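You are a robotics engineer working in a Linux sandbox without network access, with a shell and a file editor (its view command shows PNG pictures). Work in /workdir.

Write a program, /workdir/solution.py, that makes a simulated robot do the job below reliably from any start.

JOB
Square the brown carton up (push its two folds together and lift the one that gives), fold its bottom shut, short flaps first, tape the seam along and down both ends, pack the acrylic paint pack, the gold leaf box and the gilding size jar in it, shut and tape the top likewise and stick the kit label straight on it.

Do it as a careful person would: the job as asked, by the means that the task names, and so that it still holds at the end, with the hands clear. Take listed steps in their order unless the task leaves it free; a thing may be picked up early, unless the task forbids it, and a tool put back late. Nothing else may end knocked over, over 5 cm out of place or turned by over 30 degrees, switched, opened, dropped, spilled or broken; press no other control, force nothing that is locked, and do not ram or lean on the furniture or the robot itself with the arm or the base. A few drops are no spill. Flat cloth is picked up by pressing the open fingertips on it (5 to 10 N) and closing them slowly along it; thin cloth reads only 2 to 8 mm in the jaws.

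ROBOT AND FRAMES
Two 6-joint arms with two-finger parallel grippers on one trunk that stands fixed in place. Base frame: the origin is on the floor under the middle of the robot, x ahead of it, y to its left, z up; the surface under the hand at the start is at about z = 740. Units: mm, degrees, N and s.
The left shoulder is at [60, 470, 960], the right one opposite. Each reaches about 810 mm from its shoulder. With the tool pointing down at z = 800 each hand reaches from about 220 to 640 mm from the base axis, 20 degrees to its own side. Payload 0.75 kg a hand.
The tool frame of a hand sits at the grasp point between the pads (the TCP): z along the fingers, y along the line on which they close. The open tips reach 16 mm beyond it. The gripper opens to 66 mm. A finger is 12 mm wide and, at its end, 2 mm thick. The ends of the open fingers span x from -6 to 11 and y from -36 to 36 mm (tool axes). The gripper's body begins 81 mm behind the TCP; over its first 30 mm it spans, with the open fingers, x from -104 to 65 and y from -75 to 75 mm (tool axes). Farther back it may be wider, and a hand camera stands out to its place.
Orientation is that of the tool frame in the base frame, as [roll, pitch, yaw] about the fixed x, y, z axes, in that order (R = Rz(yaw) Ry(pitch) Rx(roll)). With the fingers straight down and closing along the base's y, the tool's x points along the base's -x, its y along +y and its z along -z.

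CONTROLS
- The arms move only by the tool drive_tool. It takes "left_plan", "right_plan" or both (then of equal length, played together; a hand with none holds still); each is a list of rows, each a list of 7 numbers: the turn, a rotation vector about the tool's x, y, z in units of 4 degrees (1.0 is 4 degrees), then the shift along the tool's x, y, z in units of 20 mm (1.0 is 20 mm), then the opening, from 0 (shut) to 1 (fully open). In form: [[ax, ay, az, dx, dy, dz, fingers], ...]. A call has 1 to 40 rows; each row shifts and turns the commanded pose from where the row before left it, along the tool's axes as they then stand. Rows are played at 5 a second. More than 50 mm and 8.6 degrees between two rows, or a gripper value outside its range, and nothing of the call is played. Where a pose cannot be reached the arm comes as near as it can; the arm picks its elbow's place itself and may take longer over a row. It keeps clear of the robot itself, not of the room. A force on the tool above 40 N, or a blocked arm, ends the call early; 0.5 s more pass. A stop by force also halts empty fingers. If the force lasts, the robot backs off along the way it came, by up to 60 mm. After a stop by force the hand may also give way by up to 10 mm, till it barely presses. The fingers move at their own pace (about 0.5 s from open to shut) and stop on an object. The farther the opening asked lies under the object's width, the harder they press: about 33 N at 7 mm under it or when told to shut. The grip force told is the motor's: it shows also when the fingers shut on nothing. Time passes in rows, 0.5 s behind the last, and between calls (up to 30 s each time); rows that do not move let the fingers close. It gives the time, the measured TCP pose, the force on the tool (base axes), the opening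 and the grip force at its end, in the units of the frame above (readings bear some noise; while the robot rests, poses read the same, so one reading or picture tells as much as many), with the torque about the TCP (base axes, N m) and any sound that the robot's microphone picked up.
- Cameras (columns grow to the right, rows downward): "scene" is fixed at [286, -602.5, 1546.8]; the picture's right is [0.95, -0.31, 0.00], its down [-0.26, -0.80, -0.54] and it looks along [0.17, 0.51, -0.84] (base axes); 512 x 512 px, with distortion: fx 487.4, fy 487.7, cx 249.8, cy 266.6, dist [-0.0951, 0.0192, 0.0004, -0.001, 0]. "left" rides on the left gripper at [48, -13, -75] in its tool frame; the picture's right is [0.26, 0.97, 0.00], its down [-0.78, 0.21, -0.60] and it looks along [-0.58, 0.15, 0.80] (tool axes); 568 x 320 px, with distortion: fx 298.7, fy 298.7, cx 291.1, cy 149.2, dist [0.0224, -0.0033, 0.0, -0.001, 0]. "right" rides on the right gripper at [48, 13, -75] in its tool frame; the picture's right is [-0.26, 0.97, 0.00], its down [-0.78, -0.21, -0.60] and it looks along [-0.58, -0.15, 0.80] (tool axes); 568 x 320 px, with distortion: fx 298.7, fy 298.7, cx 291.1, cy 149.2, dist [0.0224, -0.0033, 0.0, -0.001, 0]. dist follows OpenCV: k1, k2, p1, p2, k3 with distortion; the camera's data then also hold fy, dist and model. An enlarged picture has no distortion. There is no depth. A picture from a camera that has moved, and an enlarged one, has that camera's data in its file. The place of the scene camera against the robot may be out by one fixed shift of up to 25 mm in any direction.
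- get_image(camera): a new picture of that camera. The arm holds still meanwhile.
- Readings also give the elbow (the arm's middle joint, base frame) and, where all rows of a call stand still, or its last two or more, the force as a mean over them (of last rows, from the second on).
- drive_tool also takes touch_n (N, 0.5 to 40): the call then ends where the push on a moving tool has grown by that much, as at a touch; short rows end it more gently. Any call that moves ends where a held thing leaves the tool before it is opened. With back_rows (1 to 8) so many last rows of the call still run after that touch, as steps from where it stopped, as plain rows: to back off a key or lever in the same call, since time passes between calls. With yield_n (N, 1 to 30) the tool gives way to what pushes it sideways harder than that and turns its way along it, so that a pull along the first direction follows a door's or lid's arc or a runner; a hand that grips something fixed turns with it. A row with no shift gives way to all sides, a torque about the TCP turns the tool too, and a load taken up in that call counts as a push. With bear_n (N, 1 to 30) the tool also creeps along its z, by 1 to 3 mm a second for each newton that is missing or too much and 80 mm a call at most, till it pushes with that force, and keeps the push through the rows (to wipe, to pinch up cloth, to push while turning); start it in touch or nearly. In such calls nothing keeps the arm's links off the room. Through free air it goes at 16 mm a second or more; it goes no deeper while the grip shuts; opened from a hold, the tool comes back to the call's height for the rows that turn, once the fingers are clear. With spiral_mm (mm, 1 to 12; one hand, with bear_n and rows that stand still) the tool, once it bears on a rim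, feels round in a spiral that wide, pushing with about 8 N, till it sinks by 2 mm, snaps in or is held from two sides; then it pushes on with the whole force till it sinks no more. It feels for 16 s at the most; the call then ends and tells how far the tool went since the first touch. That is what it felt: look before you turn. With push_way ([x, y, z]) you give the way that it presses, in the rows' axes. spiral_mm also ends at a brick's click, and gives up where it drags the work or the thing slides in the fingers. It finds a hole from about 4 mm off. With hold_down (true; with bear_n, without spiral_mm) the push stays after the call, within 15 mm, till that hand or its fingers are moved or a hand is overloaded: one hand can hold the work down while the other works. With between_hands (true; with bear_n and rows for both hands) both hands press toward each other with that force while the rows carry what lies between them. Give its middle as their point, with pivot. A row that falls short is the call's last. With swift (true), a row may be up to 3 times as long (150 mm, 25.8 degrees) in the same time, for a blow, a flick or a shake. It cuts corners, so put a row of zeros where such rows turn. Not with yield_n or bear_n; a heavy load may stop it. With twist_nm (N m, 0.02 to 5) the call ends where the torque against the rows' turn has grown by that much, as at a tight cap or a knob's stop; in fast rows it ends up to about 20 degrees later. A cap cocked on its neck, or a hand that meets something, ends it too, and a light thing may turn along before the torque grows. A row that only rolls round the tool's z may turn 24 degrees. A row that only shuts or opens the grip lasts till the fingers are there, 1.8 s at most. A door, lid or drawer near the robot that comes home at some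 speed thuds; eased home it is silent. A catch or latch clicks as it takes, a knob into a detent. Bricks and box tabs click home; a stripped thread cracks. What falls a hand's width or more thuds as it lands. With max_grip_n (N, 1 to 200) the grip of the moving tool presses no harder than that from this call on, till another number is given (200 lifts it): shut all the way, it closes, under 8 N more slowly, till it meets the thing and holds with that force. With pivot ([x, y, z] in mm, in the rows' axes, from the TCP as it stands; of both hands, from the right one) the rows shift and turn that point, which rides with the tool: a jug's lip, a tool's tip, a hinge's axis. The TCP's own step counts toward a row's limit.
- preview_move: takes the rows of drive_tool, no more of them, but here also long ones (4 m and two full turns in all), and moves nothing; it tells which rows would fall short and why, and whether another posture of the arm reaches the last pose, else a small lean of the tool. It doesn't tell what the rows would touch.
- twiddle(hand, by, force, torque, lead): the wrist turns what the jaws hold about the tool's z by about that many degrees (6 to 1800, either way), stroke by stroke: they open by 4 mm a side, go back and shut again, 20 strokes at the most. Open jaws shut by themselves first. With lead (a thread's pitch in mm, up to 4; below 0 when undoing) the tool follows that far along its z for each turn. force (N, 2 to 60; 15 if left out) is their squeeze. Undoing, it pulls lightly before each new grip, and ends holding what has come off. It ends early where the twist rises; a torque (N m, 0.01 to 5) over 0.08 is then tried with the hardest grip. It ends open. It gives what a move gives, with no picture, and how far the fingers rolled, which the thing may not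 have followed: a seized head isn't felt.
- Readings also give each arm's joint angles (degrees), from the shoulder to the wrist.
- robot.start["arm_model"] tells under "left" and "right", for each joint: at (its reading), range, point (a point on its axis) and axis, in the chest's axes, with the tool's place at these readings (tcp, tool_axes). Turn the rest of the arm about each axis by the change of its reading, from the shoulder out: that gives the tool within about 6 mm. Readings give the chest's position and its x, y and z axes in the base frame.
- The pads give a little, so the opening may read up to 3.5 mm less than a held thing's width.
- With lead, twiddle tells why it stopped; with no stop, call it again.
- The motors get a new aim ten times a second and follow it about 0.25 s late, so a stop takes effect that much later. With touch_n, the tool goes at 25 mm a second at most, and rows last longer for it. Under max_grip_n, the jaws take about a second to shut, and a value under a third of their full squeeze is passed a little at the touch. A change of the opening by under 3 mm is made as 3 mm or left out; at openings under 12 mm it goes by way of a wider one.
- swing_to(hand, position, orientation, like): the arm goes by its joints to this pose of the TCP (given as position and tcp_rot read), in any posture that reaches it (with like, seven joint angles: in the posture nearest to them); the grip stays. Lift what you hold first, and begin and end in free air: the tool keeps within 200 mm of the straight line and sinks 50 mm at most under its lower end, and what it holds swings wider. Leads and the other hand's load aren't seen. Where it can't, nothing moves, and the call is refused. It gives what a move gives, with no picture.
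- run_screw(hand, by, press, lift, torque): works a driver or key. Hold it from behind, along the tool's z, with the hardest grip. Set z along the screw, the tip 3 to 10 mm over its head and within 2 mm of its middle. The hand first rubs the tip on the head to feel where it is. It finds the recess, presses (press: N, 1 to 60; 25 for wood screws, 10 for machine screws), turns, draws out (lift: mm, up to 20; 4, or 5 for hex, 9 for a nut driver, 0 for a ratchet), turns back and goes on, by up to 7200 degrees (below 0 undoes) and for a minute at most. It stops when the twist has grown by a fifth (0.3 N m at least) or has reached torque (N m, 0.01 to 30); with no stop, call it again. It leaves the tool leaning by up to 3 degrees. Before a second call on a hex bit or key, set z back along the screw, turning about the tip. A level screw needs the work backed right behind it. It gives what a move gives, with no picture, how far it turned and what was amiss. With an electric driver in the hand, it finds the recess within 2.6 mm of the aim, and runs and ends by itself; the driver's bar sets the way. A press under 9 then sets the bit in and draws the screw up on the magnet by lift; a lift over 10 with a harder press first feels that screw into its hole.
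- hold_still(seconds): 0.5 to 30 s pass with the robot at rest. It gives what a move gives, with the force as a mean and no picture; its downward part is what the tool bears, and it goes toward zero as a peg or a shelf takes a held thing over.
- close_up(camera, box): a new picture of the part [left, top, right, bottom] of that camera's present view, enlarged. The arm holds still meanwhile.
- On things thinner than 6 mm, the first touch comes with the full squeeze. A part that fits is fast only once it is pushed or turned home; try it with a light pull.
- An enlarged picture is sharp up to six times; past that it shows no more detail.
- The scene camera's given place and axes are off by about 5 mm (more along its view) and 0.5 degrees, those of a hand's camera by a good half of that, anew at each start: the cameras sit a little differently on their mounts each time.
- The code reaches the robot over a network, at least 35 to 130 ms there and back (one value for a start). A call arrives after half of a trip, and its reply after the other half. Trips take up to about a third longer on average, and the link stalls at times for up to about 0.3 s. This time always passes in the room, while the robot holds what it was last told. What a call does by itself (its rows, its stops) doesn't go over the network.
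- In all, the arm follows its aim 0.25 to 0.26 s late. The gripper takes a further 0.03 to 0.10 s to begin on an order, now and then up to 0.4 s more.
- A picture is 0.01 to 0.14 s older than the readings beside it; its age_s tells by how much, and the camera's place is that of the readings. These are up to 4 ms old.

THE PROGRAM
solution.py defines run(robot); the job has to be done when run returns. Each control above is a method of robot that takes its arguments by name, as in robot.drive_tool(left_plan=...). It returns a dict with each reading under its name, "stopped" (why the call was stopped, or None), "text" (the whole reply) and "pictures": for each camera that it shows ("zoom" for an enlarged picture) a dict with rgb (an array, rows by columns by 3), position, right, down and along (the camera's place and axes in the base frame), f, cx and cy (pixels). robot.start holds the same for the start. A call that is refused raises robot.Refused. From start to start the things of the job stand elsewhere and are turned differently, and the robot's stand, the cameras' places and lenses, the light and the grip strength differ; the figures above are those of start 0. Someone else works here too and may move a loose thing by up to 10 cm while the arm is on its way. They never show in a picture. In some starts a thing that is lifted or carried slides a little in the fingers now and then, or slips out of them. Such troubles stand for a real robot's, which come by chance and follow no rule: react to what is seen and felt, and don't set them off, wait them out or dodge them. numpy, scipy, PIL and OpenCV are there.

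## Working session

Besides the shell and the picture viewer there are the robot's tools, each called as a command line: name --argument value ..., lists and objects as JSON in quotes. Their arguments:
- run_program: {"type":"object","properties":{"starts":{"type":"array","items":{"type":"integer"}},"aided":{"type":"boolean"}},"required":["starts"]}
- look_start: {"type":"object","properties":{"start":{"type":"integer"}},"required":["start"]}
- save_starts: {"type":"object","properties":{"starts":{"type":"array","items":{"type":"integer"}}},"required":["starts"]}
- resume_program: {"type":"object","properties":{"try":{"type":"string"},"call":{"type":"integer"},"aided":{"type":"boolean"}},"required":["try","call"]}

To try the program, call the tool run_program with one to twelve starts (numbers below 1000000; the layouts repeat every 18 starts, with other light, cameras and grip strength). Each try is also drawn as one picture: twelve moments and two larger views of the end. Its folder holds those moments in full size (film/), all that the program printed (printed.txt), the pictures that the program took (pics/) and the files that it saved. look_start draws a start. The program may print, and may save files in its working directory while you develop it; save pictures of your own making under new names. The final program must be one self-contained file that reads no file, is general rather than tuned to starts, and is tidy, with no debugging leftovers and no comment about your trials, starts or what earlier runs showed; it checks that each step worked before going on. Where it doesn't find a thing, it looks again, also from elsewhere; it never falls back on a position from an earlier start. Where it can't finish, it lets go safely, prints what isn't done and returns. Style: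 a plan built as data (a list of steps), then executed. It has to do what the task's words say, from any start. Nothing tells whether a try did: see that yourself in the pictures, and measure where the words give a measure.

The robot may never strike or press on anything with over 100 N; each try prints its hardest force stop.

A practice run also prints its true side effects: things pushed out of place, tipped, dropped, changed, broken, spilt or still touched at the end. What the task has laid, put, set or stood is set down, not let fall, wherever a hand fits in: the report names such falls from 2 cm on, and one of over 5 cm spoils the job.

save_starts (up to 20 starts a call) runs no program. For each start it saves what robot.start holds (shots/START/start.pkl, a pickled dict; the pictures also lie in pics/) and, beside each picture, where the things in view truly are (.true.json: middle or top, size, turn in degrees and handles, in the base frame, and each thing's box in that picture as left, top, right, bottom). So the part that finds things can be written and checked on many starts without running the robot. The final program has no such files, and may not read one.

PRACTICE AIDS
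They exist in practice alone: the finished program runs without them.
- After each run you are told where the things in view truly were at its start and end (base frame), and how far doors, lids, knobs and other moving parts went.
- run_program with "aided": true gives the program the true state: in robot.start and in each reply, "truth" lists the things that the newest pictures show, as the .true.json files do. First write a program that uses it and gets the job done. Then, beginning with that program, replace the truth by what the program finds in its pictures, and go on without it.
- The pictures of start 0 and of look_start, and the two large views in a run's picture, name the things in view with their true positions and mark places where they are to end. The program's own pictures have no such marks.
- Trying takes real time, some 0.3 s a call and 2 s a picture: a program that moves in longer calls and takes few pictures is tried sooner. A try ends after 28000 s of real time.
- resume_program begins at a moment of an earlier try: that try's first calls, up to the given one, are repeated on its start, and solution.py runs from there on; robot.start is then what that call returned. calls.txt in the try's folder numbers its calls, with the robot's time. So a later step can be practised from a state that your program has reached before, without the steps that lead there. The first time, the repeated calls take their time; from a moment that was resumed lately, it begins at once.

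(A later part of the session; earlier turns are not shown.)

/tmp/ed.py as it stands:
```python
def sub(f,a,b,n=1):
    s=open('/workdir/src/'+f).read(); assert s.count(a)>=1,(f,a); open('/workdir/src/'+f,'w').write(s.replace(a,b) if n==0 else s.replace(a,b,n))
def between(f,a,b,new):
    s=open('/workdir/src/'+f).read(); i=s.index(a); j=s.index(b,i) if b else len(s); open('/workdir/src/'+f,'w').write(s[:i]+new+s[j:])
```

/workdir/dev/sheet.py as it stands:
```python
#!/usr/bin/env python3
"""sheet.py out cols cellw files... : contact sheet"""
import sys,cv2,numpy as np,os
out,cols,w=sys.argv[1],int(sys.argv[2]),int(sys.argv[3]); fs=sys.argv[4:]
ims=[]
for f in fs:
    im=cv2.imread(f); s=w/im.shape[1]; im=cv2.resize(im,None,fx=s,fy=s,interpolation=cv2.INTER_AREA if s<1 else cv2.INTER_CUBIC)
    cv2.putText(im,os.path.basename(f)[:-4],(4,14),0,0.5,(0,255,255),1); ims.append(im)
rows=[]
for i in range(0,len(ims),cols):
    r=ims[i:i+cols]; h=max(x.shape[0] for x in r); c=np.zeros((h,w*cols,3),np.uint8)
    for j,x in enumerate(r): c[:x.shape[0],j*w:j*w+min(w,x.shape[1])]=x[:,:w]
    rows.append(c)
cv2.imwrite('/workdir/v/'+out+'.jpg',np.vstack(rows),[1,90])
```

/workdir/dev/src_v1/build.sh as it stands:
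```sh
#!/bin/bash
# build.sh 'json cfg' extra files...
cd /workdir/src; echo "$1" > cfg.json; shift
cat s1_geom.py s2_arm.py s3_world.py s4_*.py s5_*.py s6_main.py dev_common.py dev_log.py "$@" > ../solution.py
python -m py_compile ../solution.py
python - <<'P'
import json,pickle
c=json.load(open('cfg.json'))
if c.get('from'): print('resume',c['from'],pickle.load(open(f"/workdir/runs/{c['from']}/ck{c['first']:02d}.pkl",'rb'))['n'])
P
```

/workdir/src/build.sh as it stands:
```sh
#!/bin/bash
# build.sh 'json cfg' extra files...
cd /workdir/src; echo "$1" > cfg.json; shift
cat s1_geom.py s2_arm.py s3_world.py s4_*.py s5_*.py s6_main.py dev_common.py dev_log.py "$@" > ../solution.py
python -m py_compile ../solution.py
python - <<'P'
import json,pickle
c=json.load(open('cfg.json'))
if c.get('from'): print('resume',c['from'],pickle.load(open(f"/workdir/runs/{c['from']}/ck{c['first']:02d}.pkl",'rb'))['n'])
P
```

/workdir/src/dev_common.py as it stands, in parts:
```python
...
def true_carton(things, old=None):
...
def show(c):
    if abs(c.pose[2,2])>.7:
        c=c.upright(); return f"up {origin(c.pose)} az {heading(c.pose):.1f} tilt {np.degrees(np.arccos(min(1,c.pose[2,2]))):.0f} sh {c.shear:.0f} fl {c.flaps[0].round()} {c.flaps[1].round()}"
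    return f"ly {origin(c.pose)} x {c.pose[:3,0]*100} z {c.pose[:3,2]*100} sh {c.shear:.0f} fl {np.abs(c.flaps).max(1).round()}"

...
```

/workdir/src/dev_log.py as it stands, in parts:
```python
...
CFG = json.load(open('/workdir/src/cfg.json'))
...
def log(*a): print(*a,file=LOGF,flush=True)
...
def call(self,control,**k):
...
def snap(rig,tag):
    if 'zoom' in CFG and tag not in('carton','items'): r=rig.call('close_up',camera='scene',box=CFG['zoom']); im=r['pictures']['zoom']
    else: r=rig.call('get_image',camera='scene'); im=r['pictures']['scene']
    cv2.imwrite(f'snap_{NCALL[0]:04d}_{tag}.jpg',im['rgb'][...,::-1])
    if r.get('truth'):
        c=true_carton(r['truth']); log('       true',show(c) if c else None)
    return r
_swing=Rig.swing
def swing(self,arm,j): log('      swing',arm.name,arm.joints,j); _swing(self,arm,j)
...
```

run_program --starts '[13,36,40,41]' --aided true

```text
start 13: the program ran to its end; ended at 417 s after 140 calls; force stops 0; side effects: none; picture: runs/060_start13/film.png
truly, at the start (base frame, mm): brown carton middle [410.0, -125.0, 742.0], turned -90.0 degrees; acrylic paint pack middle [320.0, 199.0, 754.0], turned 149.0 degrees; brown carton inside top [365.0, -125.0, 818.0], turned -90.0 degrees; gold leaf box middle [301.0, 39.0, 756.0], turned 50.0 degrees; gilding size jar middle [423.0, 211.0, 760.0], turned 166.0 degrees; kit label middle [505.0, 90.0, 815.0], turned -90.0 degrees; brown carton left bottom flap middle [325.0, -95.0, 748.0], turned to 0.0 degrees (shut 90.0, open 0.0); brown carton front bottom flap middle [321.0, -125.0, 742.0], turned to 0.0 degrees (shut 90.0, open 0.0); brown carton left wall middle [410.0, -95.0, 748.0], turned to 2.0 degrees (shut 90.0, open 0.0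); brown carton back bottom flap middle [321.0, -275.0, 751.0], turned to 0.0 degrees (shut 90.0, open 0.0); brown carton back wall middle [410.0, -275.0, 751.0], turned to 178.0 degrees (shut 90.0, open 0.0); brown carton right bottom flap middle [325.0, -305.0, 744.0], turned to -0.0 degrees (shut 90.0, open 0.0); brown carton left top flap middle [495.0, -95.0, 748.0], turned to 0.0 degrees (shut 90.0, open 0.0); label feeder middle [531.0, 90.0, 777.0], turned -90.0 degrees; brown carton front top flap middle [499.0, -125.0, 742.0], turned to 0.0 degrees (shut 90.0, open 0.0); brown carton right wall middle [410.0, -305.0, 744.0], turned to 2.0 degrees (shut 90.0, open 0.0)
truly, at the end (base frame, mm): brown carton middle [366.0, -190.0, 742.0], turned -77.0 degrees; acrylic paint pack middle [320.0, 199.0, 754.0], turned 149.0 degrees; brown carton inside top [322.0, -200.0, 818.0], turned -77.0 degrees; gold leaf box middle [305.0, 56.0, 756.0], turned 50.0 degrees; gilding size jar middle [423.0, 211.0, 760.0], turned 166.0 degrees; kit label middle [505.0, 90.0, 815.0], turned -90.0 degrees; label feeder middle [531.0, 90.0, 777.0], turned -90.0 degrees; red tape gun middle [424.0, -516.0, 769.0], turned 10.0 degrees; brown carton left top flap middle [442.0, -142.0, 748.0], turned to 0.0 degrees (shut 90.0, open 0.0); brown carton right top flap middle [489.0, -346.0, 744.0], turned to -0.0 degrees (shut 90.0, open 0.0); brown carton left wall middle [359.0, -161.0, 748.0], turned to 2.0 degrees (shut 90.0, open 0.0); brown carton right wall middle [406.0, -366.0, 744.0], turned to 2.0 degrees (shut 90.0, open 0.0); brown carton back top flap middle [486.0, -316.0, 751.0], turned to 0.0 degrees (shut 90.0, open 0.0); brown carton front top flap middle [452.0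, -170.0, 742.0], turned to -0.0 degrees (shut 90.0, open 0.0); brown carton back wall middle [399.0, -336.0, 751.0], turned to 178.0 degrees (shut 90.0, open 0.0); brown carton right bottom flap middle [323.0, -384.0, 744.0], turned to -0.0 degrees (shut 90.0, open 0.0)
truly, parts that move: brown carton left bottom flap turns from 90 (shut) to 0 (open) degrees: 0 at the start, 0 to 0 on the way, 0 at the end; brown carton front bottom flap turns from 90 (shut) to 0 (open) degrees: 0 at the start, 0 to 0 on the way, 0 at the end; brown carton left wall turns from 90 (shut) to 0 (open) degrees: 2 at the start, 2 to 2 on the way, 2 at the end; brown carton back bottom flap turns from 90 (shut) to 0 (open) degrees: 0 at the start, 0 to 0 on the way, 0 at the end; brown carton back wall turns from 90 (shut) to 0 (open) degrees: 178 at the start, 178 to 178 on the way, 178 at the end; brown carton right bottom flap turns from 90 (shut) to 0 (open) degrees: -0 at the start, -0 to -0 on the way, -0 at the end; brown carton left top flap turns from 90 (shut) to 0 (open) degrees: 0 at the start, 0 to 0 on the way, 0 at the end; brown carton front top flap turns from 90 (shut) to 0 (open) degrees: 0 at the start, 0 to 0 on the way, -0 at the end

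start 36: the program ran to its end; ended at 706 s after 290 calls; force stops 0; side effects: none; picture: runs/060_start36/film.png
truly, at the start (base frame, mm): brown carton middle [408.0, -153.0, 742.0], turned -72.0 degrees; acrylic paint pack middle [326.0, 235.0, 754.0], turned -7.0 degrees; brown carton inside top [366.0, -167.0, 818.0], turned -72.0 degrees; gold leaf box middle [314.0, 109.0, 756.0], turned 82.0 degrees; gilding size jar middle [406.0, 82.0, 760.0], turned -163.0 degrees; kit label middle [539.0, 113.0, 815.0], turned -102.0 degrees; brown carton left bottom flap middle [318.0, -151.0, 748.0], turned to 0.0 degrees (shut 90.0, open 0.0); brown carton front bottom flap middle [324.0, -181.0, 742.0], turned to 0.0 degrees (shut 90.0, open 0.0); brown carton left wall middle [399.0, -125.0, 748.0], turned to 2.0 degrees (shut 90.0, open 0.0); brown carton left top flap middle [480.0, -98.0, 748.0], turned to 0.0 degrees (shut 90.0, open 0.0); brown carton front top flap middle [493.0, -126.0, 742.0], turned to 0.0 degrees (shut 90.0, open 0.0); brown carton back bottom flap middle [370.0, -323.0, 751.0], turned to 0.0 degrees (shut 90.0, open 0.0); brown carton back wall middle [455.0, -296.0, 751.0], turned to 178.0 degrees (shut 90.0, open 0.0); brown carton back top flap middle [539.0, -268.0, 751.0], turned to 0.0 degrees (shut 90.0, open 0.0); label feeder middle [564.0, 108.0, 777.0], turned -102.0 degrees
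truly, at the end (base frame, mm): brown carton middle [215.0, 142.0, 866.0], turned -75.0 degrees; acrylic paint pack middle [320.0, 303.0, 754.0], turned 10.0 degrees; brown carton inside top [289.0, 162.0, 911.0], turned -75.0 degrees; gold leaf box middle [287.0, 386.0, 756.0], turned 180.0 degrees; gilding size jar middle [413.0, 411.0, 761.0], turned -163.0 degrees; kit label middle [539.0, 113.0, 815.0], turned -102.0 degrees; brown carton right bottom flap middle [310.0, 93.0, 914.0], turned to 88.7 degrees (shut 90.0, open 0.0); brown carton back bottom flap middle [337.0, 168.0, 942.0], turned to 50.1 degrees (shut 90.0, open 0.0); brown carton right wall middle [318.0, 56.0, 866.0], turned to 87.4 degrees (shut 90.0, open 0.0); brown carton back wall middle [365.0, 176.0, 866.0], turned to 92.6 degrees (shut 90.0, open 0.0); brown carton front bottom flap middle [244.0, 150.0, 941.0], turned to 52.2 degrees (shut 90.0, open 0.0); brown carton right top flap middle [318.0, 56.0, 782.0], turned to 0.0 degrees (shut 90.0, open 0.0); brown carton left bottom flap middle [270.0, 225.0, 914.0], turned to 88.7 degrees (shut 90.0, open 0.0); brown carton back top flap middle [365.0, 176.0, 778.0], turned to -0.8 degrees (shut 90.0, open 0.0); label feeder middle [564.0, 108.0, 777.0], turned -102.0 degrees; brown carton left wall middle [262.0, 262.0, 866.0], turned to 87.4 degrees (shut 90.0, open 0.0)
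truly, parts that move: brown carton left bottom flap turns from 90 (shut) to 0 (open) degrees: 0 at the start, 0 to 120.5 on the way, 88.7 at the end; brown carton front bottom flap turns from 90 (shut) to 0 (open) degrees: 0 at the start, 0 to 89.2 on the way, 52.2 at the end; brown carton left wall turns from 90 (shut) to 0 (open) degrees: 2 at the start, 2 to 133.7 on the way, 87.4 at the end; brown carton left top flap turns from 90 (shut) to 0 (open) degrees: 0 at the start, 0 to 1.4 on the way, 1.4 at the end; brown carton front top flap turns from 90 (shut) to 0 (open) degrees: 0 at the start, -1.1 to 3.3 on the way, 1.2 at the end; brown carton back bottom flap turns from 90 (shut) to 0 (open) degrees: 0 at the start, 0 to 90.3 on the way, 50.1 at the end; brown carton back wall turns from 90 (shut) to 0 (open) degrees: 178 at the start, 46.3 to 178 on the way, 92.6 at the end; brown carton back top flap turns from 90 (shut) to 0 (open) degrees: 0 at the start, -1.2 to 2.5 on the way, -0.8 at the end

start 40: the program ran to its end; ended at 276 s after 106 calls; force stops 0; side effects: none; picture: runs/060_start40/film.png
truly, at the start (base frame, mm): brown carton middle [474.0, -163.0, 742.0], turned -94.0 degrees; acrylic paint pack middle [449.0, 241.0, 754.0], turned -100.0 degrees; brown carton inside top [430.0, -160.0, 818.0], turned -94.0 degrees; gold leaf box middle [330.0, 33.0, 756.0], turned 97.0 degrees; gilding size jar middle [418.0, 95.0, 760.0], turned 103.0 degrees; kit label middle [555.0, 90.0, 815.0], turned -90.0 degrees; brown carton back bottom flap middle [375.0, -306.0, 751.0], turned to 0.0 degrees (shut 90.0, open 0.0); brown carton front bottom flap middle [385.0, -157.0, 742.0], turned to 0.0 degrees (shut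 90.0, open 0.0); brown carton left bottom flap middle [391.0, -127.0, 748.0], turned to 0.0 degrees (shut 90.0, open 0.0); brown carton back wall middle [464.0, -312.0, 751.0], turned to 178.0 degrees (shut 90.0, open 0.0); brown carton left wall middle [476.0, -133.0, 748.0], turned to 2.0 degrees (shut 90.0, open 0.0); brown carton left top flap middle [561.0, -138.0, 748.0], turned to 0.0 degrees (shut 90.0, open 0.0); brown carton back top flap middle [553.0, -318.0, 751.0], turned to 0.0 degrees (shut 90.0, open 0.0); brown carton front top flap middle [563.0, -168.0, 742.0], turned to 0.0 degrees (shut 90.0, open 0.0); label feeder middle [581.0, 90.0, 777.0], turned -90.0 degrees; red tape gun middle [474.0, -516.0, 769.0], turned 10.0 degrees
truly, at the end (base frame, mm): brown carton middle [474.0, -163.0, 742.0], turned -94.0 degrees; acrylic paint pack middle [449.0, 241.0, 754.0], turned -100.0 degrees; brown carton inside top [430.0, -160.0, 818.0], turned -94.0 degrees; gold leaf box middle [330.0, 33.0, 756.0], turned 97.0 degrees; gilding size jar middle [428.0, 54.0, 763.0], turned -180.0 degrees; kit label middle [555.0, 90.0, 815.0], turned -90.0 degrees; brown carton front bottom flap middle [385.0, -157.0, 742.0], turned to 0.0 degrees (shut 90.0, open 0.0); brown carton left bottom flap middle [391.0, -127.0, 748.0], turned to 0.0 degrees (shut 90.0, open 0.0); brown carton back bottom flap middle [375.0, -306.0, 751.0], turned to 0.0 degrees (shut 90.0, open 0.0); brown carton left wall middle [476.0, -133.0, 748.0], turned to 2.0 degrees (shut 90.0, open 0.0); brown carton back wall middle [464.0, -312.0, 751.0], turned to 178.0 degrees (shut 90.0, open 0.0); label feeder middle [581.0, 90.0, 777.0], turned -90.0 degrees; brown carton left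 top flap middle [561.0, -138.0, 748.0], turned to 0.0 degrees (shut 90.0, open 0.0); brown carton front top flap middle [563.0, -168.0, 742.0], turned to 0.0 degrees (shut 90.0, open 0.0); brown carton back top flap middle [553.0, -318.0, 751.0], turned to 0.0 degrees (shut 90.0, open 0.0); red tape gun middle [474.0, -516.0, 769.0], turned 10.0 degrees
truly, parts that move: brown carton back bottom flap turns from 90 (shut) to 0 (open) degrees: 0 at the start, 0 to 0 on the way, 0 at the end; brown carton front bottom flap turns from 90 (shut) to 0 (open) degrees: 0 at the start, 0 to 0 on the way, 0 at the end; brown carton left bottom flap turns from 90 (shut) to 0 (open) degrees: 0 at the start, 0 to 0 on the way, 0 at the end; brown carton back wall turns from 90 (shut) to 0 (open) degrees: 178 at the start, 178 to 178 on the way, 178 at the end; brown carton left wall turns from 90 (shut) to 0 (open) degrees: 2 at the start, 2 to 2 on the way, 2 at the end; brown carton left top flap turns from 90 (shut) to 0 (open) degrees: 0 at the start, 0 to 0 on the way, 0 at the end; brown carton back top flap turns from 90 (shut) to 0 (open) degrees: 0 at the start, 0 to 0 on the way, 0 at the end; brown carton front top flap turns from 90 (shut) to 0 (open) degrees: 0 at the start, 0 to 0 on the way, 0 at the end

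start 41: the program ran to its end; ended at 230 s after 65 calls; force stops 0; side effects: none; picture: runs/060_start41/film.png
truly, at the start (base frame, mm): brown carton middle [427.0, -45.0, 742.0], turned -103.0 degrees; acrylic paint pack middle [480.0, 208.0, 754.0], turned 167.0 degrees; brown carton inside top [384.0, -35.0, 818.0], turned -103.0 degrees; gold leaf box middle [347.0, 184.0, 756.0], turned 24.0 degrees; gilding size jar middle [326.0, 301.0, 760.0], turned 150.0 degrees; kit label middle [601.0, 156.0, 815.0], turned -96.0 degrees; brown carton front bottom flap middle [341.0, -25.0, 742.0], turned to 0.0 degrees (shut 90.0, open 0.0); brown carton left bottom flap middle [352.0, 4.0, 748.0], turned to 0.0 degrees (shut 90.0, open 0.0); brown carton back bottom flap middle [306.0, -171.0, 751.0], turned to 0.0 degrees (shut 90.0, open 0.0); brown carton left wall middle [434.0, -16.0, 748.0], turned to 2.0 degrees (shut 90.0, open 0.0); brown carton back wall middle [393.0, -191.0, 751.0], turned to 178.0 degrees (shut 90.0, open 0.0); brown carton right bottom flap middle [303.0, -201.0, 744.0], turned to -0.0 degrees (shut 90.0, open 0.0); brown carton right wall middle [386.0, -220.0, 744.0], turned to 2.0 degrees (shut 90.0, open 0.0); brown carton left top flap middle [517.0, -35.0, 748.0], turned to 0.0 degrees (shut 90.0, open 0.0); brown carton front top flap middle [514.0, -65.0, 742.0], turned to 0.0 degrees (shut 90.0, open 0.0); brown carton back top flap middle [479.0, -211.0, 751.0], turned to 0.0 degrees (shut 90.0, open 0.0)
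truly, at the end (base frame, mm): acrylic paint pack middle [480.0, 208.0, 754.0], turned 167.0 degrees; brown carton inside top [384.0, -35.0, 818.0], turned -103.0 degrees; gold leaf box middle [347.0, 184.0, 756.0], turned 24.0 degrees; gilding size jar middle [326.0, 301.0, 760.0], turned 150.0 degrees; kit label middle [601.0, 156.0, 815.0], turned -96.0 degrees; brown carton right wall middle [386.0, -220.0, 744.0], turned to 2.0 degrees (shut 90.0, open 0.0); brown carton right top flap middle [469.0, -240.0, 744.0], turned to -0.0 degrees (shut 90.0, open 0.0); brown carton back wall middle [393.0, -191.0, 751.0], turned to 178.0 degrees (shut 90.0, open 0.0); brown carton back top flap middle [479.0, -211.0, 751.0], turned to 0.0 degrees (shut 90.0, open 0.0); red tape gun middle [527.0, -394.0, 769.0], turned 23.0 degrees; brown carton right bottom flap middle [303.0, -201.0, 744.0], turned to -0.0 degrees (shut 90.0, open 0.0); brown carton back bottom flap middle [306.0, -171.0, 751.0], turned to 0.0 degrees (shut 90.0, open 0.0); brown carton left bottom flap middle [352.0, 4.0, 748.0], turned to 0.0 degrees (shut 90.0, open 0.0); brown carton front top flap middle [514.0, -65.0, 742.0], turned to 0.0 degrees (shut 90.0, open 0.0); brown carton front bottom flap middle [341.0, -25.0, 742.0], turned to 0.0 degrees (shut 90.0, open 0.0); label feeder middle [627.0, 153.0, 777.0], turned -96.0 degrees
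truly, parts that move: brown carton front bottom flap turns from 90 (shut) to 0 (open) degrees: 0 at the start, 0 to 0 on the way, 0 at the end; brown carton left bottom flap turns from 90 (shut) to 0 (open) degrees: 0 at the start, 0 to 0 on the way, 0 at the end; brown carton back bottom flap turns from 90 (shut) to 0 (open) degrees: 0 at the start, 0 to 0 on the way, 0 at the end; brown carton left wall turns from 90 (shut) to 0 (open) degrees: 2 at the start, 2 to 2 on the way, 2 at the end; brown carton back wall turns from 90 (shut) to 0 (open) degrees: 178 at the start, 178 to 178 on the way, 178 at the end; brown carton right bottom flap turns from 90 (shut) to 0 (open) degrees: -0 at the start, -0 to -0 on the way, -0 at the end; brown carton right wall turns from 90 (shut) to 0 (open) degrees: 2 at the start, 2 to 2 on the way, 2 at the end; brown carton left top flap turns from 90 (shut) to 0 (open) degrees: 0 at the start, 0 to 0 on the way, 0 at the end
```

```bash
cd /workdir/runs; for s in 13 40 41; do echo "#### $s"; cut -c1-190 060_start$s/log.txt | grep -v "^   *File\|\^\^\^"; done
```

```text
#### 13
== 0 find the things (call 0, t 0, real 1)
      swing left [51.  12.2 82.8 -0.  86.4 50.7] [51.  12.2 82.8 -0.  86.4 50.7]
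      swing right [51.3 13.3 80.9 -0.1 87.2 51.1] [51.3 13.3 80.9 -0.1 87.2 51.1]
    calibrated 2817 2900 21
    edges 215.0 445.0 gauge [-6.1  3.8  0. ] 0.3 offs [ 0.9  0.1 -0.1 -3.3  2.3  2.1] [ 0.3 -0.4  0.9  0.9 -0.8 -0. ]
       ly [ 404.4 -196.1  746.1] x [   0.5 -100.     0. ] z [-100.    -0.5    0. ] sh 2 fl [0. 0.]
       tape gun [ 419.9 -511.7] 10 err [-0.2  0.3] 0.1
       label feeder [498.9  93.8] 1 err [ 1.  -0.6] 0.4
       leaflet [ 658.  -224.2] 0
       acrylic paint pack [312.4 201.4] -31 err [ 0.1 -1. ] -0.4
       gold leaf box [ 683.7 -392.3] -90 err [ 389.6 -434.6] 40.0
       gilding size jar [415.3 214.6] 0 err [ 0.1 -0.4] 0.0
== 1 lay the flat carton ready (call 65, t 206, real 253)
      67 confirm True [242/256 d0.6 n1 p3] ly [ 403.9 -196.3  746.1] x [   0.8 -100.     0. ] z [-100.    -0.8    0. ] sh 2 fl [0. 0.]
             true ly [ 404.4 -196.1  746.2] x [   0.5 -100.    -0.1] z [-100.    -0.5    0. ] sh 2 fl [0. 0.]
    74 take     l [382 -71 756] e[-1.5 -0.2  2. ] r0.2 F[-3  4 11] w0.0 | r [ 383 -311  755] e[-1.8  0.   0.6] r0.3 F[-7 -3 13] w0.0
    75 move     l [ 353 -109  753] e[-1.9  1.4 -1.4] r0.7 F[-5 10  8] w0.0 | r [ 360 -350  757] e[ 5.  -0.3  2.8] r1.1 F[ 7  3 -2] w0.0
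      77 find True [218/222 d0.6 n1 p3] ly [ 379.4 -232.8  746.1] x [  3.7 -99.9   0. ] z [-99.9  -3.7   0. ] sh 2 fl [0. 0.]
             true ly [ 379.6 -232.6  746.2] x [  3.5 -99.9  -0.1] z [-99.9  -3.5   0. ] sh 2 fl [0. 0.]
== 2 square the carton up (call 80, t 257, real 317)
      83 confirm True [165/178 d0.7 n1 p3] ly [ 379.3 -232.2  746.1] x [  3.8 -99.9   0. ] z [-99.9  -3.8   0. ] sh 2 fl [0. 0.]
             true ly [ 379.6 -232.6  746.2] x [  3.5 -99.9  -0.1] z [-99.9  -3.5  -0. ] sh 2 fl [0. 0.]
    92 down     l [377 -49 745] e[4.3 0.1 2.8] r0.8 F[-6  8  3] w0.0 | r [ 385 -417  749] e[-1.1 -0.4 -1.1] r0.5 F[-1 -1  4] w0.0
    97 squeeze  l [332 -83 749] e[-40.2 -30.8   6.6] r4.3 F[-4  8  1] w0.0 | r [ 374 -379  754] e[-12.   34.4   4.1] r5.2 F[ 6  0 -4] w0.0
    98 lift     l [368 -66 761] e[ -5.  -14.2  18.8] r2.1 F[ 2 -5  6] w0.0 | r [ 377 -263  895] e[-4.1  8.1  0.7] r1.4 F[-6 -3  0] w0.0
    99 hold     r [ 377 -264  893] e[-3.5  7.4 -1.8] r0.9 F[-4 -2  2] w0.0
   101 bend     r [ 371 -167  846] e[ -6.2  -1.2 -10.1] r1.3 F[-5 -4  2] w0.0
     103 find raised [87/240 d1.5 n22 p15] ly [ 376.5 -157.3  818.5] x [  3.8 -99.9   0. ] z [-99.9  -3.8   0. ] sh 90 fl [0. 0.]
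             true ly [ 377.2 -259.3  746.2] x [ 22.9 -97.3  -0.1] z [-97.3 -22.9   0. ] sh 2 fl [0. 0.]
Traceback (most recent call last):
<run_path>.Trouble: cannot find the carton

       true ly [ 382.6 -263.   746.2] x [ 22.4 -97.5  -0.1] z [-97.5 -22.4  -0.1] sh 2 fl [0. 0.]
#### 40
== 0 find the things (call 0, t 0, real 1)
      swing left [52.1 17.8 68.   0.  95.4 51.9] [52.1 17.8 68.   0.  95.4 51.9]
      swing right [40.2  6.3 90.5  0.2 84.5 40. ] [40.2  6.3 90.5  0.2 84.5 40. ]
    calibrated 2628 2718 21
    edges 280.0 455.0 gauge [6.6 4.9 0. ] 0.3 offs [ 0.1  0.3 -0.2 -1.7 -0.7 -4.5] [ 1.  -0.  -0.3 -1.  -2.5  0.1]
       ly [ 476.4 -232.1  746.1] x [ -6.  -99.8   0. ] z [-99.8   6.    0. ] sh 2 fl [0. 0.]
       tape gun [ 482.8 -510.2] 11 err [-0.3  0.4] 0.3
       label feeder [561.6  95.2] -0 err [ 1.1 -0.6] -0.4
       leaflet [ 721.  -221.4] 0
       acrylic paint pack [453.3 245.7] 80 err [-0.3 -0.5] -0.7
       gold leaf box [ 747.2 -390. ] -90 err [ 411.4 -427.5] -7.0
       gilding size jar [423.8 100.1] 0 err [0.4 0.1] 0.0
== 1 lay the flat carton ready (call 65, t 190, real 231)
      66 confirm True [62/62 d1.0 n1 p2] gilding size jar [423.5  99.4] 0 err [ 0.1 -0.7] 0.0
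    74 lift     l [421  98 835] e[-2.6 -2.6 -2.5] r0.5 F[ 0  0 -5] w0.0
    81 down     l [322 420 768] e[ 1.6 -0.2  0.1] r0.8 F[ 1 -1  4] w0.0
      83 find raised [30/30 d3.2 n21 p10] gilding size jar [320. 420.] 0 err [-113.7  360.9] 0.0
Traceback (most recent call last):
<run_path>.Trouble: cannot find the gilding size jar

       true ly [ 469.  -237.4  746.5] x [ -6.6 -99.8   0.2] z [-99.8   6.6  -0. ] sh 2 fl [0. 0.]
#### 41
== 0 find the things (call 0, t 0, real 0)
      swing left [41.  11.  93.3  0.1 76.8 40.9] [41.  11.  93.3  0.1 76.8 40.9]
      swing right [53.9 25.5 61.9  0.  93.9 53.5] [53.9 25.5 61.9  0.  93.9 53.5]
    calibrated 2421 2684 21
    edges 270.0 545.0 gauge [-2.2  2.1  0. ] 0.4 offs [ 0.6  0.3 -0.3 -2.3  1.4 -1.8] [ 1.6 -0.3  0.6 -3.1 -1.6 -4.4]
       ly [ 408.  -115.8  746.1] x [-22.2 -97.5   0. ] z [-97.5  22.2   0. ] sh 2 fl [0. 0.]
       tape gun [ 526.  -390.9] 23 err [-0.9  0.1] -0.1
       label feeder [597.3 158.5] -6 err [ 0.4 -1. ] -0.4
       leaflet [ 719. -118.] 2
       acrylic paint pack [476.  210.8] -12 err [0.5 0.1] 0.4
       gold leaf box [345.6 184.6] 25 err [ 2.9 -1.1] 0.5
       gilding size jar [322.8 302.1] 0 err [ 2.  -0.4] 0.0
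== 1 lay the flat carton ready (call 64, t 200, real 242)
Traceback (most recent call last):
<run_path>.Trouble: no room or reach to square the carton

       true ly [ 410.1 -118.   746.3] x [-23.  -97.3  -0.1] z [-97.3  23.   -0. ] sh 2 fl [0. 0.]
```

```bash
cd /workdir/runs; cut -c1-170 060_start36/log.txt | grep -v "^   *File\|\^\^\^"
```

```text
== 0 find the things (call 0, t 0, real 0)
      swing left [60.4 15.9 65.7 -0.1 99.6 60.2] [60.4 15.9 65.7 -0.1 99.6 60.2]
      swing right [51.1 12.7 84.8  0.1 83.9 50.8] [51.1 12.7 84.8  0.1 83.9 50.8]
    calibrated 2907 2981 21
    edges 225.0 445.0 gauge [-0.  -1.9  0. ] -0.1 offs [ 0.4 -0.1 -0.1 -0.7 -0.5  0. ] [ 0.9 -0.3  0.3 -2.9 -0.1 -3.1]
       ly [ 431.2 -226.5  746.1] x [ 30.8 -95.1   0. ] z [-95.1 -30.8   0. ] sh 2 fl [0. 0.]
       tape gun [ 459.8 -556. ] 35 err [0.7 1. ] 0.2
       label feeder [537.9 111.5] -13 err [-1.5  0.6] -0.4
       leaflet [ 692.2 -143.3] 3
       acrylic paint pack [327.3 234.2] -8 err [0.7 0.9] -0.5
       gold leaf box [314.9 108.3] -97 err [0.6 1. ] 1.0
       gilding size jar [407.   80.3] 0 err [0.7 0.2] 0.0
== 1 lay the flat carton ready (call 65, t 183, real 220)
      66 confirm False [58/60 d1.0 n1 p2] gold leaf box [314.1 109.9] -98 err [-0.2  2.6] 0.1
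      69 confirm True [58/60 d1.0 n1 p2] gold leaf box [314.4 109.8] -98 err [0.1 2.5] -0.2
    79 lift     l [315 109 829] e[ 0.9 -1.2  1. ] r0.4 F[ 0  0 -5] w48.8
    86 down     l [288 385 759] e[-1.8  0.1  0.2] r0.7 F[-2  1  4] w48.8
      88 find True [50/50 d1.1 n2 p2] gold leaf box [289.7 386.1] -0 err [1.8 1.7] -0.2
      94 confirm True [54/54 d0.9 n1 p2] gilding size jar [406.1  81.3] 0 err [-0.2  1.2] 0.0
   104 lift     l [407  82 836] e[ 0.1  1.5 -1.2] r0.6 F[ 0  0 -6] w46.6
   108 down     l [416 411 768] e[1.3 0.5 0.4] r0.6 F[ 0 -1  6] w46.6
     110 find True [48/50 d1.0 n1 p2] gilding size jar [414.3 409.6] 0 err [0.3 0.5] 0.0
     114 confirm True [200/203 d0.7 n1 p3] ly [ 431.5 -227.   746.1] x [ 31.  -95.1   0. ] z [-95.1 -31.    0. ] sh 2 fl [0. 0.]
             true ly [ 431.3 -226.4  746.4] x [ 30.8 -95.1   0.1] z [-95.1 -30.8   0.1] sh 2 fl [0. 0.]
   121 take     l [ 376 -117  759] e[ 2.  -3.1  5. ] r0.6 F[-3  4  9] w0.0 | r [ 446 -342  756] e[-1.4 -0.1  1.7] r0.2 F[-6 -3 15] w0.0
   122 move     l [356 -91 755] e[ 0.5 -1.5  0.9] r0.3 F[-2  0 -1] w0.0 | r [ 358 -332  758] e[ 3.3 -1.7  4.2] r0.8 F[ 7 -1  3] w0.0
     124 find True [223/234 d0.7 n1 p3] ly [ 378.6 -215.9  746.1] x [  -0.2 -100.    -0. ] z [-100.     0.2    0. ] sh 2 fl [0. 0.]
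             true ly [ 378.8 -215.8  746.4] x [  -0.2 -100.     0.1] z [-100.     0.2    0.1] sh 2 fl [0. 0.]
== 2 square the carton up (call 127, t 297, real 361)
      swing right [ -1.6   3.7 132.9 -24.3   0.6 -77.1] [ -12.2   16.1  131.1 -127.8  -48.   -33.3]
     132 confirm True [233/239 d0.7 n1 p3] ly [ 378.7 -216.   746.1] x [  -0.2 -100.    -0. ] z [-100.     0.2    0. ] sh 2 fl [0. 0.]
             true ly [ 378.8 -215.8  746.3] x [  -0.2 -100.    -0. ] z [-100.     0.2    0.1] sh 2 fl [0. 0.]
   141 down     l [380 -31 742] e[0.7 1.4 0.1] r0.3 F[-6  8  4] w0.0 | r [ 376 -401  748] e[-2.6 -0.9 -1.3] r0.7 F[2 0 3] w0.0
   146 squeeze  l [377 -34 742] e[-2.2  0.6  0.5] r1.0 F[-1 24 10] w0.0 | r [ 376 -397  750] e[-2.6 -0.2  0.2] r0.7 F[ -2 -22   0] w0.0
   147 lift     l [376 -37 743] e[-3.4 -1.6  1. ] r0.8 F[1 0 0] w0.0 | r [ 380 -254  895] e[1.1 0.3 0.8] r0.2 F[-6 -4  2] w0.0
   148 hold     r [ 380 -253  895] e[1.3 1.6 0.7] r0.1 F[-6 -3  7] w0.0
   150 bend     r [ 379 -151  854] e[-0.1 -2.9 -2. ] r0.4 F[-7 -5  3] w0.0
     152 find True [152/162 d1.2 n1 p3] ly [ 381.9 -131.5  818.5] x [   2.7 -100.    -0. ] z [-100.    -2.7    0. ] sh 89 fl [1. 0.]
             true ly [ 381.9 -131.5  818.6] x [   2.7 -100.    -0.2] z [-100.    -2.7    0.1] sh 89 fl [0. 0.]
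== 3 stand it bottom up (call 155, t 356, real 420)
     158 confirm True [120/126 d3.5 n1 p3] ly [ 381.8 -130.7  818.5] x [   3. -100.   -0.] z [-100.   -3.    0.] sh 88 fl [1. 1.]
             true ly [ 381.9 -131.5  818.6] x [   2.7 -100.    -0.2] z [-100.    -2.7    0.1] sh 89 fl [0. 0.]
   164 take     l [348 -23 840] e[-2.8 -1.5 -2.8] r0.3 F[-4  9  4] w48.7 | r [ 355 -242  841] e[-1.6  1.2 -1.1] r0.2 F[-5 -6  5] w46.0
   165 move     l [329 -21 895] e[-1.2  0.5  0.8] r1.0 F[-5  9  7] w48.7 | r [ 439 -210  897] e[-2.2  4.   2.2] r0.8 F[-5 -6  4] w46.0
     166 find True [336/364 d0.6 n2 p3] up [ 367.  -127.1  866.5] az 120.0 tilt 0 sh 89 fl [ 2. -1.  1.  3.] [ 0. -0.  1. -1.]
             true up [ 366.2 -126.8  866.3] az 120.3 tilt 0 sh 90 fl [ 0.  0.  0. -0.] [ 0.  0.  0. -0.]
== 4 fold the short bottom flaps (call 174, t 410, real 465)
     177 confirm True [174/177 d1.0 n1 p3] up [ 366.3 -126.4  866.5] az 119.9 tilt 0 sh 90 fl [ 5. -1.  2.  2.] [-0. -0.  1. -1.]
             true up [ 366.2 -126.8  866.3] az 120.3 tilt 0 sh 90 fl [ 0.  0.  0. -0.] [ 0.  0.  0. -0.]
   186 fold     l [321 -77 893] e[ 1.7 -2.9  2.5] r1.2 F[  8 -15   1] w0.0 | r [ 386 -193  888] e[-2.5  1.8 -2.5] r0.5 F[1 4 6] w0.0
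     188 find True [158/166 d1.1 n1 p3] up [ 365.6 -130.4  866.5] az 120.6 tilt 0 sh 89 fl [-0. 76.  1. 76.] [-0.  0.  1. -0.]
             true up [ 365.4 -131.   866.4] az 121.2 tilt 0 sh 88 fl [ 0. 72.  0. 78.] [ 0.  0.  1. -0.]
== 5 fold the long bottom flaps (call 191, t 472, real 512)
     195 confirm True [165/180 d0.9 n1 p3] up [ 365.6 -130.5  866.5] az 120.6 tilt 0 sh 89 fl [-0. 76.  1. 76.] [-0.  1.  1. -0.]
             true up [ 365.4 -130.9  866.3] az 121.3 tilt 0 sh 88 fl [ 0. 72.  0. 78.] [-0.  0.  1.  0.]
   204 press    r [ 389 -116  912] e[1.5 1.4 3.5] r0.5 F[2 3 6] w65.5
   207 fold     l [305 -72 936] e[ 4.  -1.5  4.3] r1.8 F[-4  2  5] w2.8
   213 fold     r [ 435 -189  942] e[ 2.5 -1.1  2.4] r0.8 F[4 1 4] w2.9
   219 catch    l [332 -79 952] e[ 0.2 -0.9  8. ] r1.0 F[-1 -1  8] w64.6
   221 press    l [334 -73 929] e[-1.2  3.4  3.1] r0.9 F[-3 -1 10] w53.3
     221 find True [152/172 d1.3 n2 p2] up [ 369.6 -125.2  866.5] az 114.7 tilt 0 sh 90 fl [90. 90. 90. 90.] [2. 1. 0. 0.]
             true up [ 370.  -124.   868.6] az 114.9 tilt 1 sh 89 fl [88. 90. 85. 90.] [ 2.  0. -1. -0.]
== 6 tape the bottom (call 227, t 552, real 583)
     228 confirm True [67/90 d1.3 n1 p2] tape gun [ 460.  -555.7] 35 err [0.8 1.3] 0.5
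   238 lift     r [ 444 -589  836] e[ 0.   0.  -0.7] r0.2 F[ -1   0 -10] w21.8
   244 start    r [ 424 -169 1099] e[ 24.6 -35.2  -7.5] r7.1 F[  3 -17   1] w26.9
   252 press    l [394 -48 925] e[-3.4 -1.7 -0.6] r0.4 F[-1 -1  9] w0.0
      heard: rip
   254 finish   r [ 302   98 1004] e[12.7 -8.   6.7] r7.7 F[ 2  8 10] w26.2
      heard: snap
   255 cut      r [ 336   24 1037] e[ 17.1 -17.7  -4.6] r6.9 F[ 4 11  3] w26.2
   262 down     r [ 443 -589  748] e[-0.5 -0.2 -0.7] r0.3 F[ 1 -2  1] w21.8
     264 find True [260/362 d1.1 n14 p10] up [291.  158.1 866.5] az 105.3 tilt 0 sh 88 fl [90. 90. 90. 90.] [-1.  1.  0.  0.]
             true up [290.4 157.3 866.5] az 105.2 tilt 0 sh 87 fl [50. 89. 52. 89.] [-1.  1.  1.  0.]
== 7 lay it on its side (call 289, t 690, real 758)
Traceback (most recent call last):
<run_path>.Trouble: no room or reach to turn the carton

       true up [290.  159.  866.4] az 105.3 tilt 0 sh 87 fl [50. 89. 52. 89.] [-1.  0.  0.  0.]
```

```bash
cd /workdir/runs/060_start40; sed -n 64,76p calls.txt | cut -c1-150; ls film | head -20; ls pics | wc -l; cd /workdir; python dev/sheet.py a 2 700 runs/060_start40/look_0066_confirm.jpg runs/060_start40/look_0083_find.jpg runs/060_start40/snap*.jpg
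```

```text
64 190.4 s get_image
65 190.5 s get_image
66 223.8 s drive_tool
67 223.9 s close_up
68 224.1 s get_image
69 225.7 s drive_tool
70 226.4 s drive_tool
71 227.2 s drive_tool
72 228.5 s drive_tool
73 234.3 s drive_tool
74 235.8 s drive_tool
75 241.0 s drive_tool
76 242.4 s drive_tool
00_0s.png
01_34s.png
02_49s.png
03_75s.png
04_94s.png
05_110s.png
06_142s.png
07_163s.png
08_191s.png
09_250s.png
10_264s.png
11_276s.png
98
```

View /workdir/v/a.jpg

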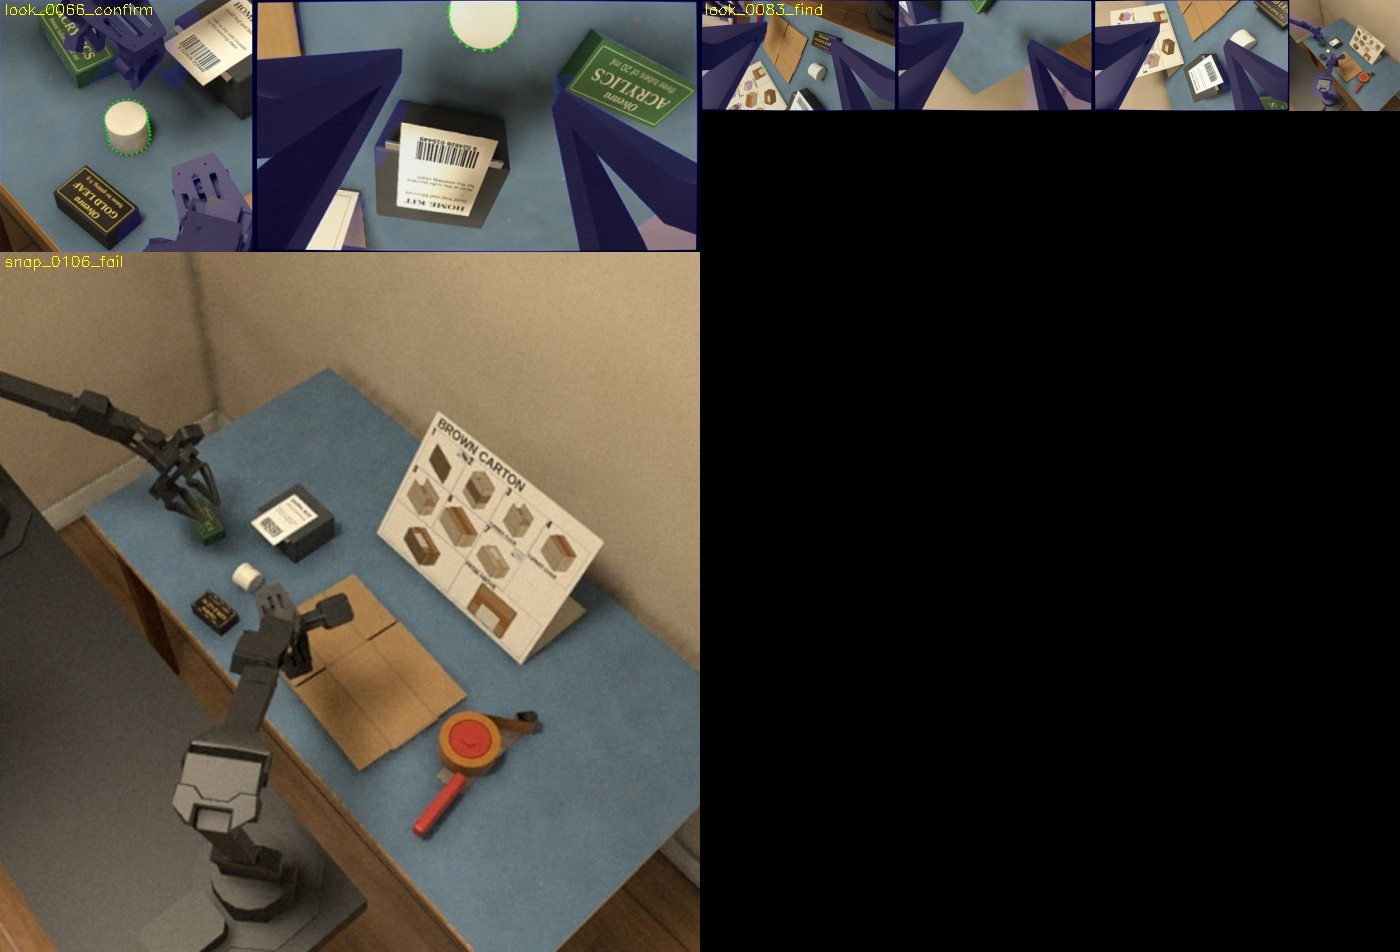

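```bash
cd /workdir/src; python - <<'E'
exec(open('/tmp/ed.py').read())
sub('dev_log.py',"""        c=true_carton(r['truth']); log('       true',show(c) if c else None)""","""        c=true_carton(r['truth'])
        log('       true',*([[t['centre'],t['yaw'],t['tilt']] for t in r['truth'] if t['name'] in CFG['watch']] if 'watch' in CFG else [show(c) if c else None]))
    for h in CFG.get('hands',[]): cv2.imwrite(f'snap_{NCALL[0]:04d}_{tag}_{h}.jpg',rig.call('get_image',camera=h)['pictures'][h]['rgb'][...,::-1])""")
E
./build.sh '{"from":"060_start40","first":1,"upto":2,"calls":88,"mute":[],"snap":["near","in","shut","lift"],"zoom":[120,370,240,490],"hands":["left"],"watch":["gilding size jar"]}'
```

```text
resume 060_start40 65
```

resume_program --try "060_start40" --call 65 --aided true

```text
start 40: the program ran to its end; ended at 241 s after 25 calls; force stops 0; side effects: none; picture: runs/061_start40/film.png
truly, at the start (base frame, mm): brown carton middle [474.0, -163.0, 742.0], turned -94.0 degrees; acrylic paint pack middle [449.0, 241.0, 754.0], turned -100.0 degrees; brown carton inside top [430.0, -160.0, 818.0], turned -94.0 degrees; gold leaf box middle [330.0, 33.0, 756.0], turned 97.0 degrees; gilding size jar middle [418.0, 95.0, 760.0], turned 103.0 degrees; kit label middle [555.0, 90.0, 815.0], turned -90.0 degrees; brown carton back bottom flap middle [375.0, -306.0, 751.0], turned to 0.0 degrees (shut 90.0, open 0.0); brown carton front bottom flap middle [385.0, -157.0, 742.0], turned to 0.0 degrees (shut 90.0, open 0.0); brown carton left bottom flap middle [391.0, -127.0, 748.0], turned to 0.0 degrees (shut 90.0, open 0.0); brown carton back wall middle [464.0, -312.0, 751.0], turned to 178.0 degrees (shut 90.0, open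 0.0); brown carton left wall middle [476.0, -133.0, 748.0], turned to 2.0 degrees (shut 90.0, open 0.0); brown carton left top flap middle [561.0, -138.0, 748.0], turned to 0.0 degrees (shut 90.0, open 0.0); brown carton back top flap middle [553.0, -318.0, 751.0], turned to 0.0 degrees (shut 90.0, open 0.0); brown carton front top flap middle [563.0, -168.0, 742.0], turned to 0.0 degrees (shut 90.0, open 0.0); label feeder middle [581.0, 90.0, 777.0], turned -90.0 degrees; red tape gun middle [474.0, -516.0, 769.0], turned 10.0 degrees
truly, at the end (base frame, mm): acrylic paint pack middle [449.0, 241.0, 754.0], turned -100.0 degrees; brown carton inside top [430.0, -160.0, 818.0], turned -94.0 degrees; gold leaf box middle [330.0, 33.0, 756.0], turned 97.0 degrees; gilding size jar middle [429.0, 21.0, 761.0], turned 103.0 degrees; kit label middle [555.0, 90.0, 815.0], turned -90.0 degrees; brown carton front bottom flap middle [385.0, -157.0, 742.0], turned to 0.0 degrees (shut 90.0, open 0.0); brown carton left bottom flap middle [391.0, -127.0, 748.0], turned to 0.0 degrees (shut 90.0, open 0.0); brown carton back bottom flap middle [375.0, -306.0, 751.0], turned to 0.0 degrees (shut 90.0, open 0.0); brown carton left wall middle [476.0, -133.0, 748.0], turned to 2.0 degrees (shut 90.0, open 0.0); brown carton back wall middle [464.0, -312.0, 751.0], turned to 178.0 degrees (shut 90.0, open 0.0); brown carton left top flap middle [561.0, -138.0, 748.0], turned to 0.0 degrees (shut 90.0, open 0.0); brown carton front top flap middle [563.0, -168.0, 742.0], turned to 0.0 degrees (shut 90.0, open 0.0); brown carton back top flap middle [553.0, -318.0, 751.0], turned to 0.0 degrees (shut 90.0, open 0.0); red tape gun middle [474.0, -516.0, 769.0], turned 10.0 degrees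; label feeder middle [581.0, 90.0, 777.0], turned -90.0 degrees
truly, parts that move: brown carton back bottom flap turns from 90 (shut) to 0 (open) degrees: 0 at the start, 0 to 0 on the way, 0 at the end; brown carton front bottom flap turns from 90 (shut) to 0 (open) degrees: 0 at the start, 0 to 0 on the way, 0 at the end; brown carton left bottom flap turns from 90 (shut) to 0 (open) degrees: 0 at the start, 0 to 0 on the way, 0 at the end; brown carton back wall turns from 90 (shut) to 0 (open) degrees: 178 at the start, 178 to 178 on the way, 178 at the end; brown carton left wall turns from 90 (shut) to 0 (open) degrees: 2 at the start, 2 to 2 on the way, 2 at the end; brown carton left top flap turns from 90 (shut) to 0 (open) degrees: 0 at the start, 0 to 0 on the way, 0 at the end; brown carton back top flap turns from 90 (shut) to 0 (open) degrees: 0 at the start, 0 to 0 on the way, 0 at the end; brown carton front top flap turns from 90 (shut) to 0 (open) degrees: 0 at the start, 0 to 0 on the way, 0 at the end
```

```bash
cd /workdir/runs/061_start40; cut -c1-150 log.txt | head -16; cd /workdir; python dev/sheet.py a 4 300 $(ls runs/061_start40/snap*.jpg | head -8)
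```

```text
== 1 lay the flat carton ready (call 65, t 0, real 98)
      66 confirm True [62/62 d1.0 n1 p2] gilding size jar [423.7  99.7] 0 err [ 0.2 -0.4] 0.0
    69 near     l [430 100 808] e[ 6.6 -0.4  8.9] r1.4 F[ 0 -1  2] w66.1
       true [[425.0, 42.0, 761.0], 102.0, 0]
    76 in       l [426  95 780] e[ 2.1 -5.6 12.6] r1.4 F[-2  4 12] w65.8
       true [[428.0, 39.0, 760.0], 102.0, 0]
    79 shut     l [423  99 767] e[-0.8 -0.9 -0.4] r0.7 F[0 0 1] w0.0
       true [[429.0, 21.0, 761.0], 103.0, 0]
    82 lift     l [424  98 839] e[-0.3 -2.2  2.3] r0.7 F[ 2 -1 -4] w0.0
       true [[429.0, 21.0, 761.0], 103.0, 0]
    86 near     l [327 420 785] e[ 6.9 -0.4  4.4] r0.8 F[ 0 -1  3] w0.0
       true [[429.0, 21.0, 761.0], 103.0, 0]
Traceback (most recent call last):
  File "solution.py", line 574, in settle
    self.drive({arm: arm.row[None] for arm in errors})
    ~~~~~~~~~~^^^^^^^^^^^^^^^^^^^^^^^^^^^^^^^^^^^^^^^^
```

View /workdir/v/a.jpg

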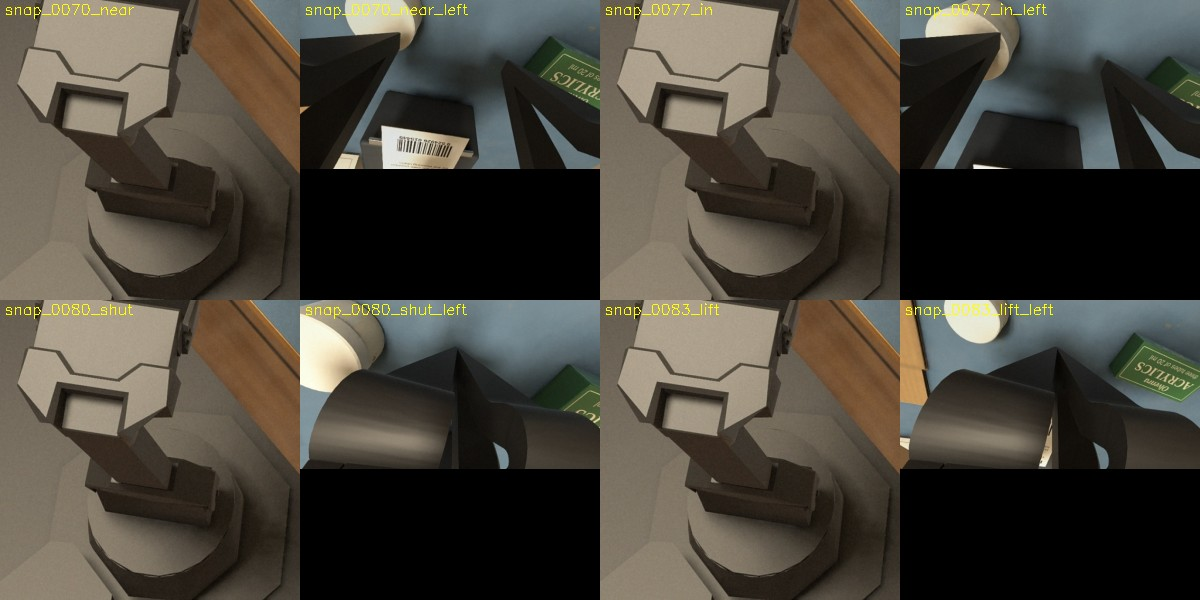

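```bash
cd /workdir/src; ./build.sh '{"from":"060_start36","first":6,"upto":7,"calls":275,"mute":[],"snap":["lift","near","start"],"split":["start"],"chunk":2,"hands":["right"],"watch":["red tape gun","brown carton"],"q":0}'
```

```text
resume 060_start36 227
```

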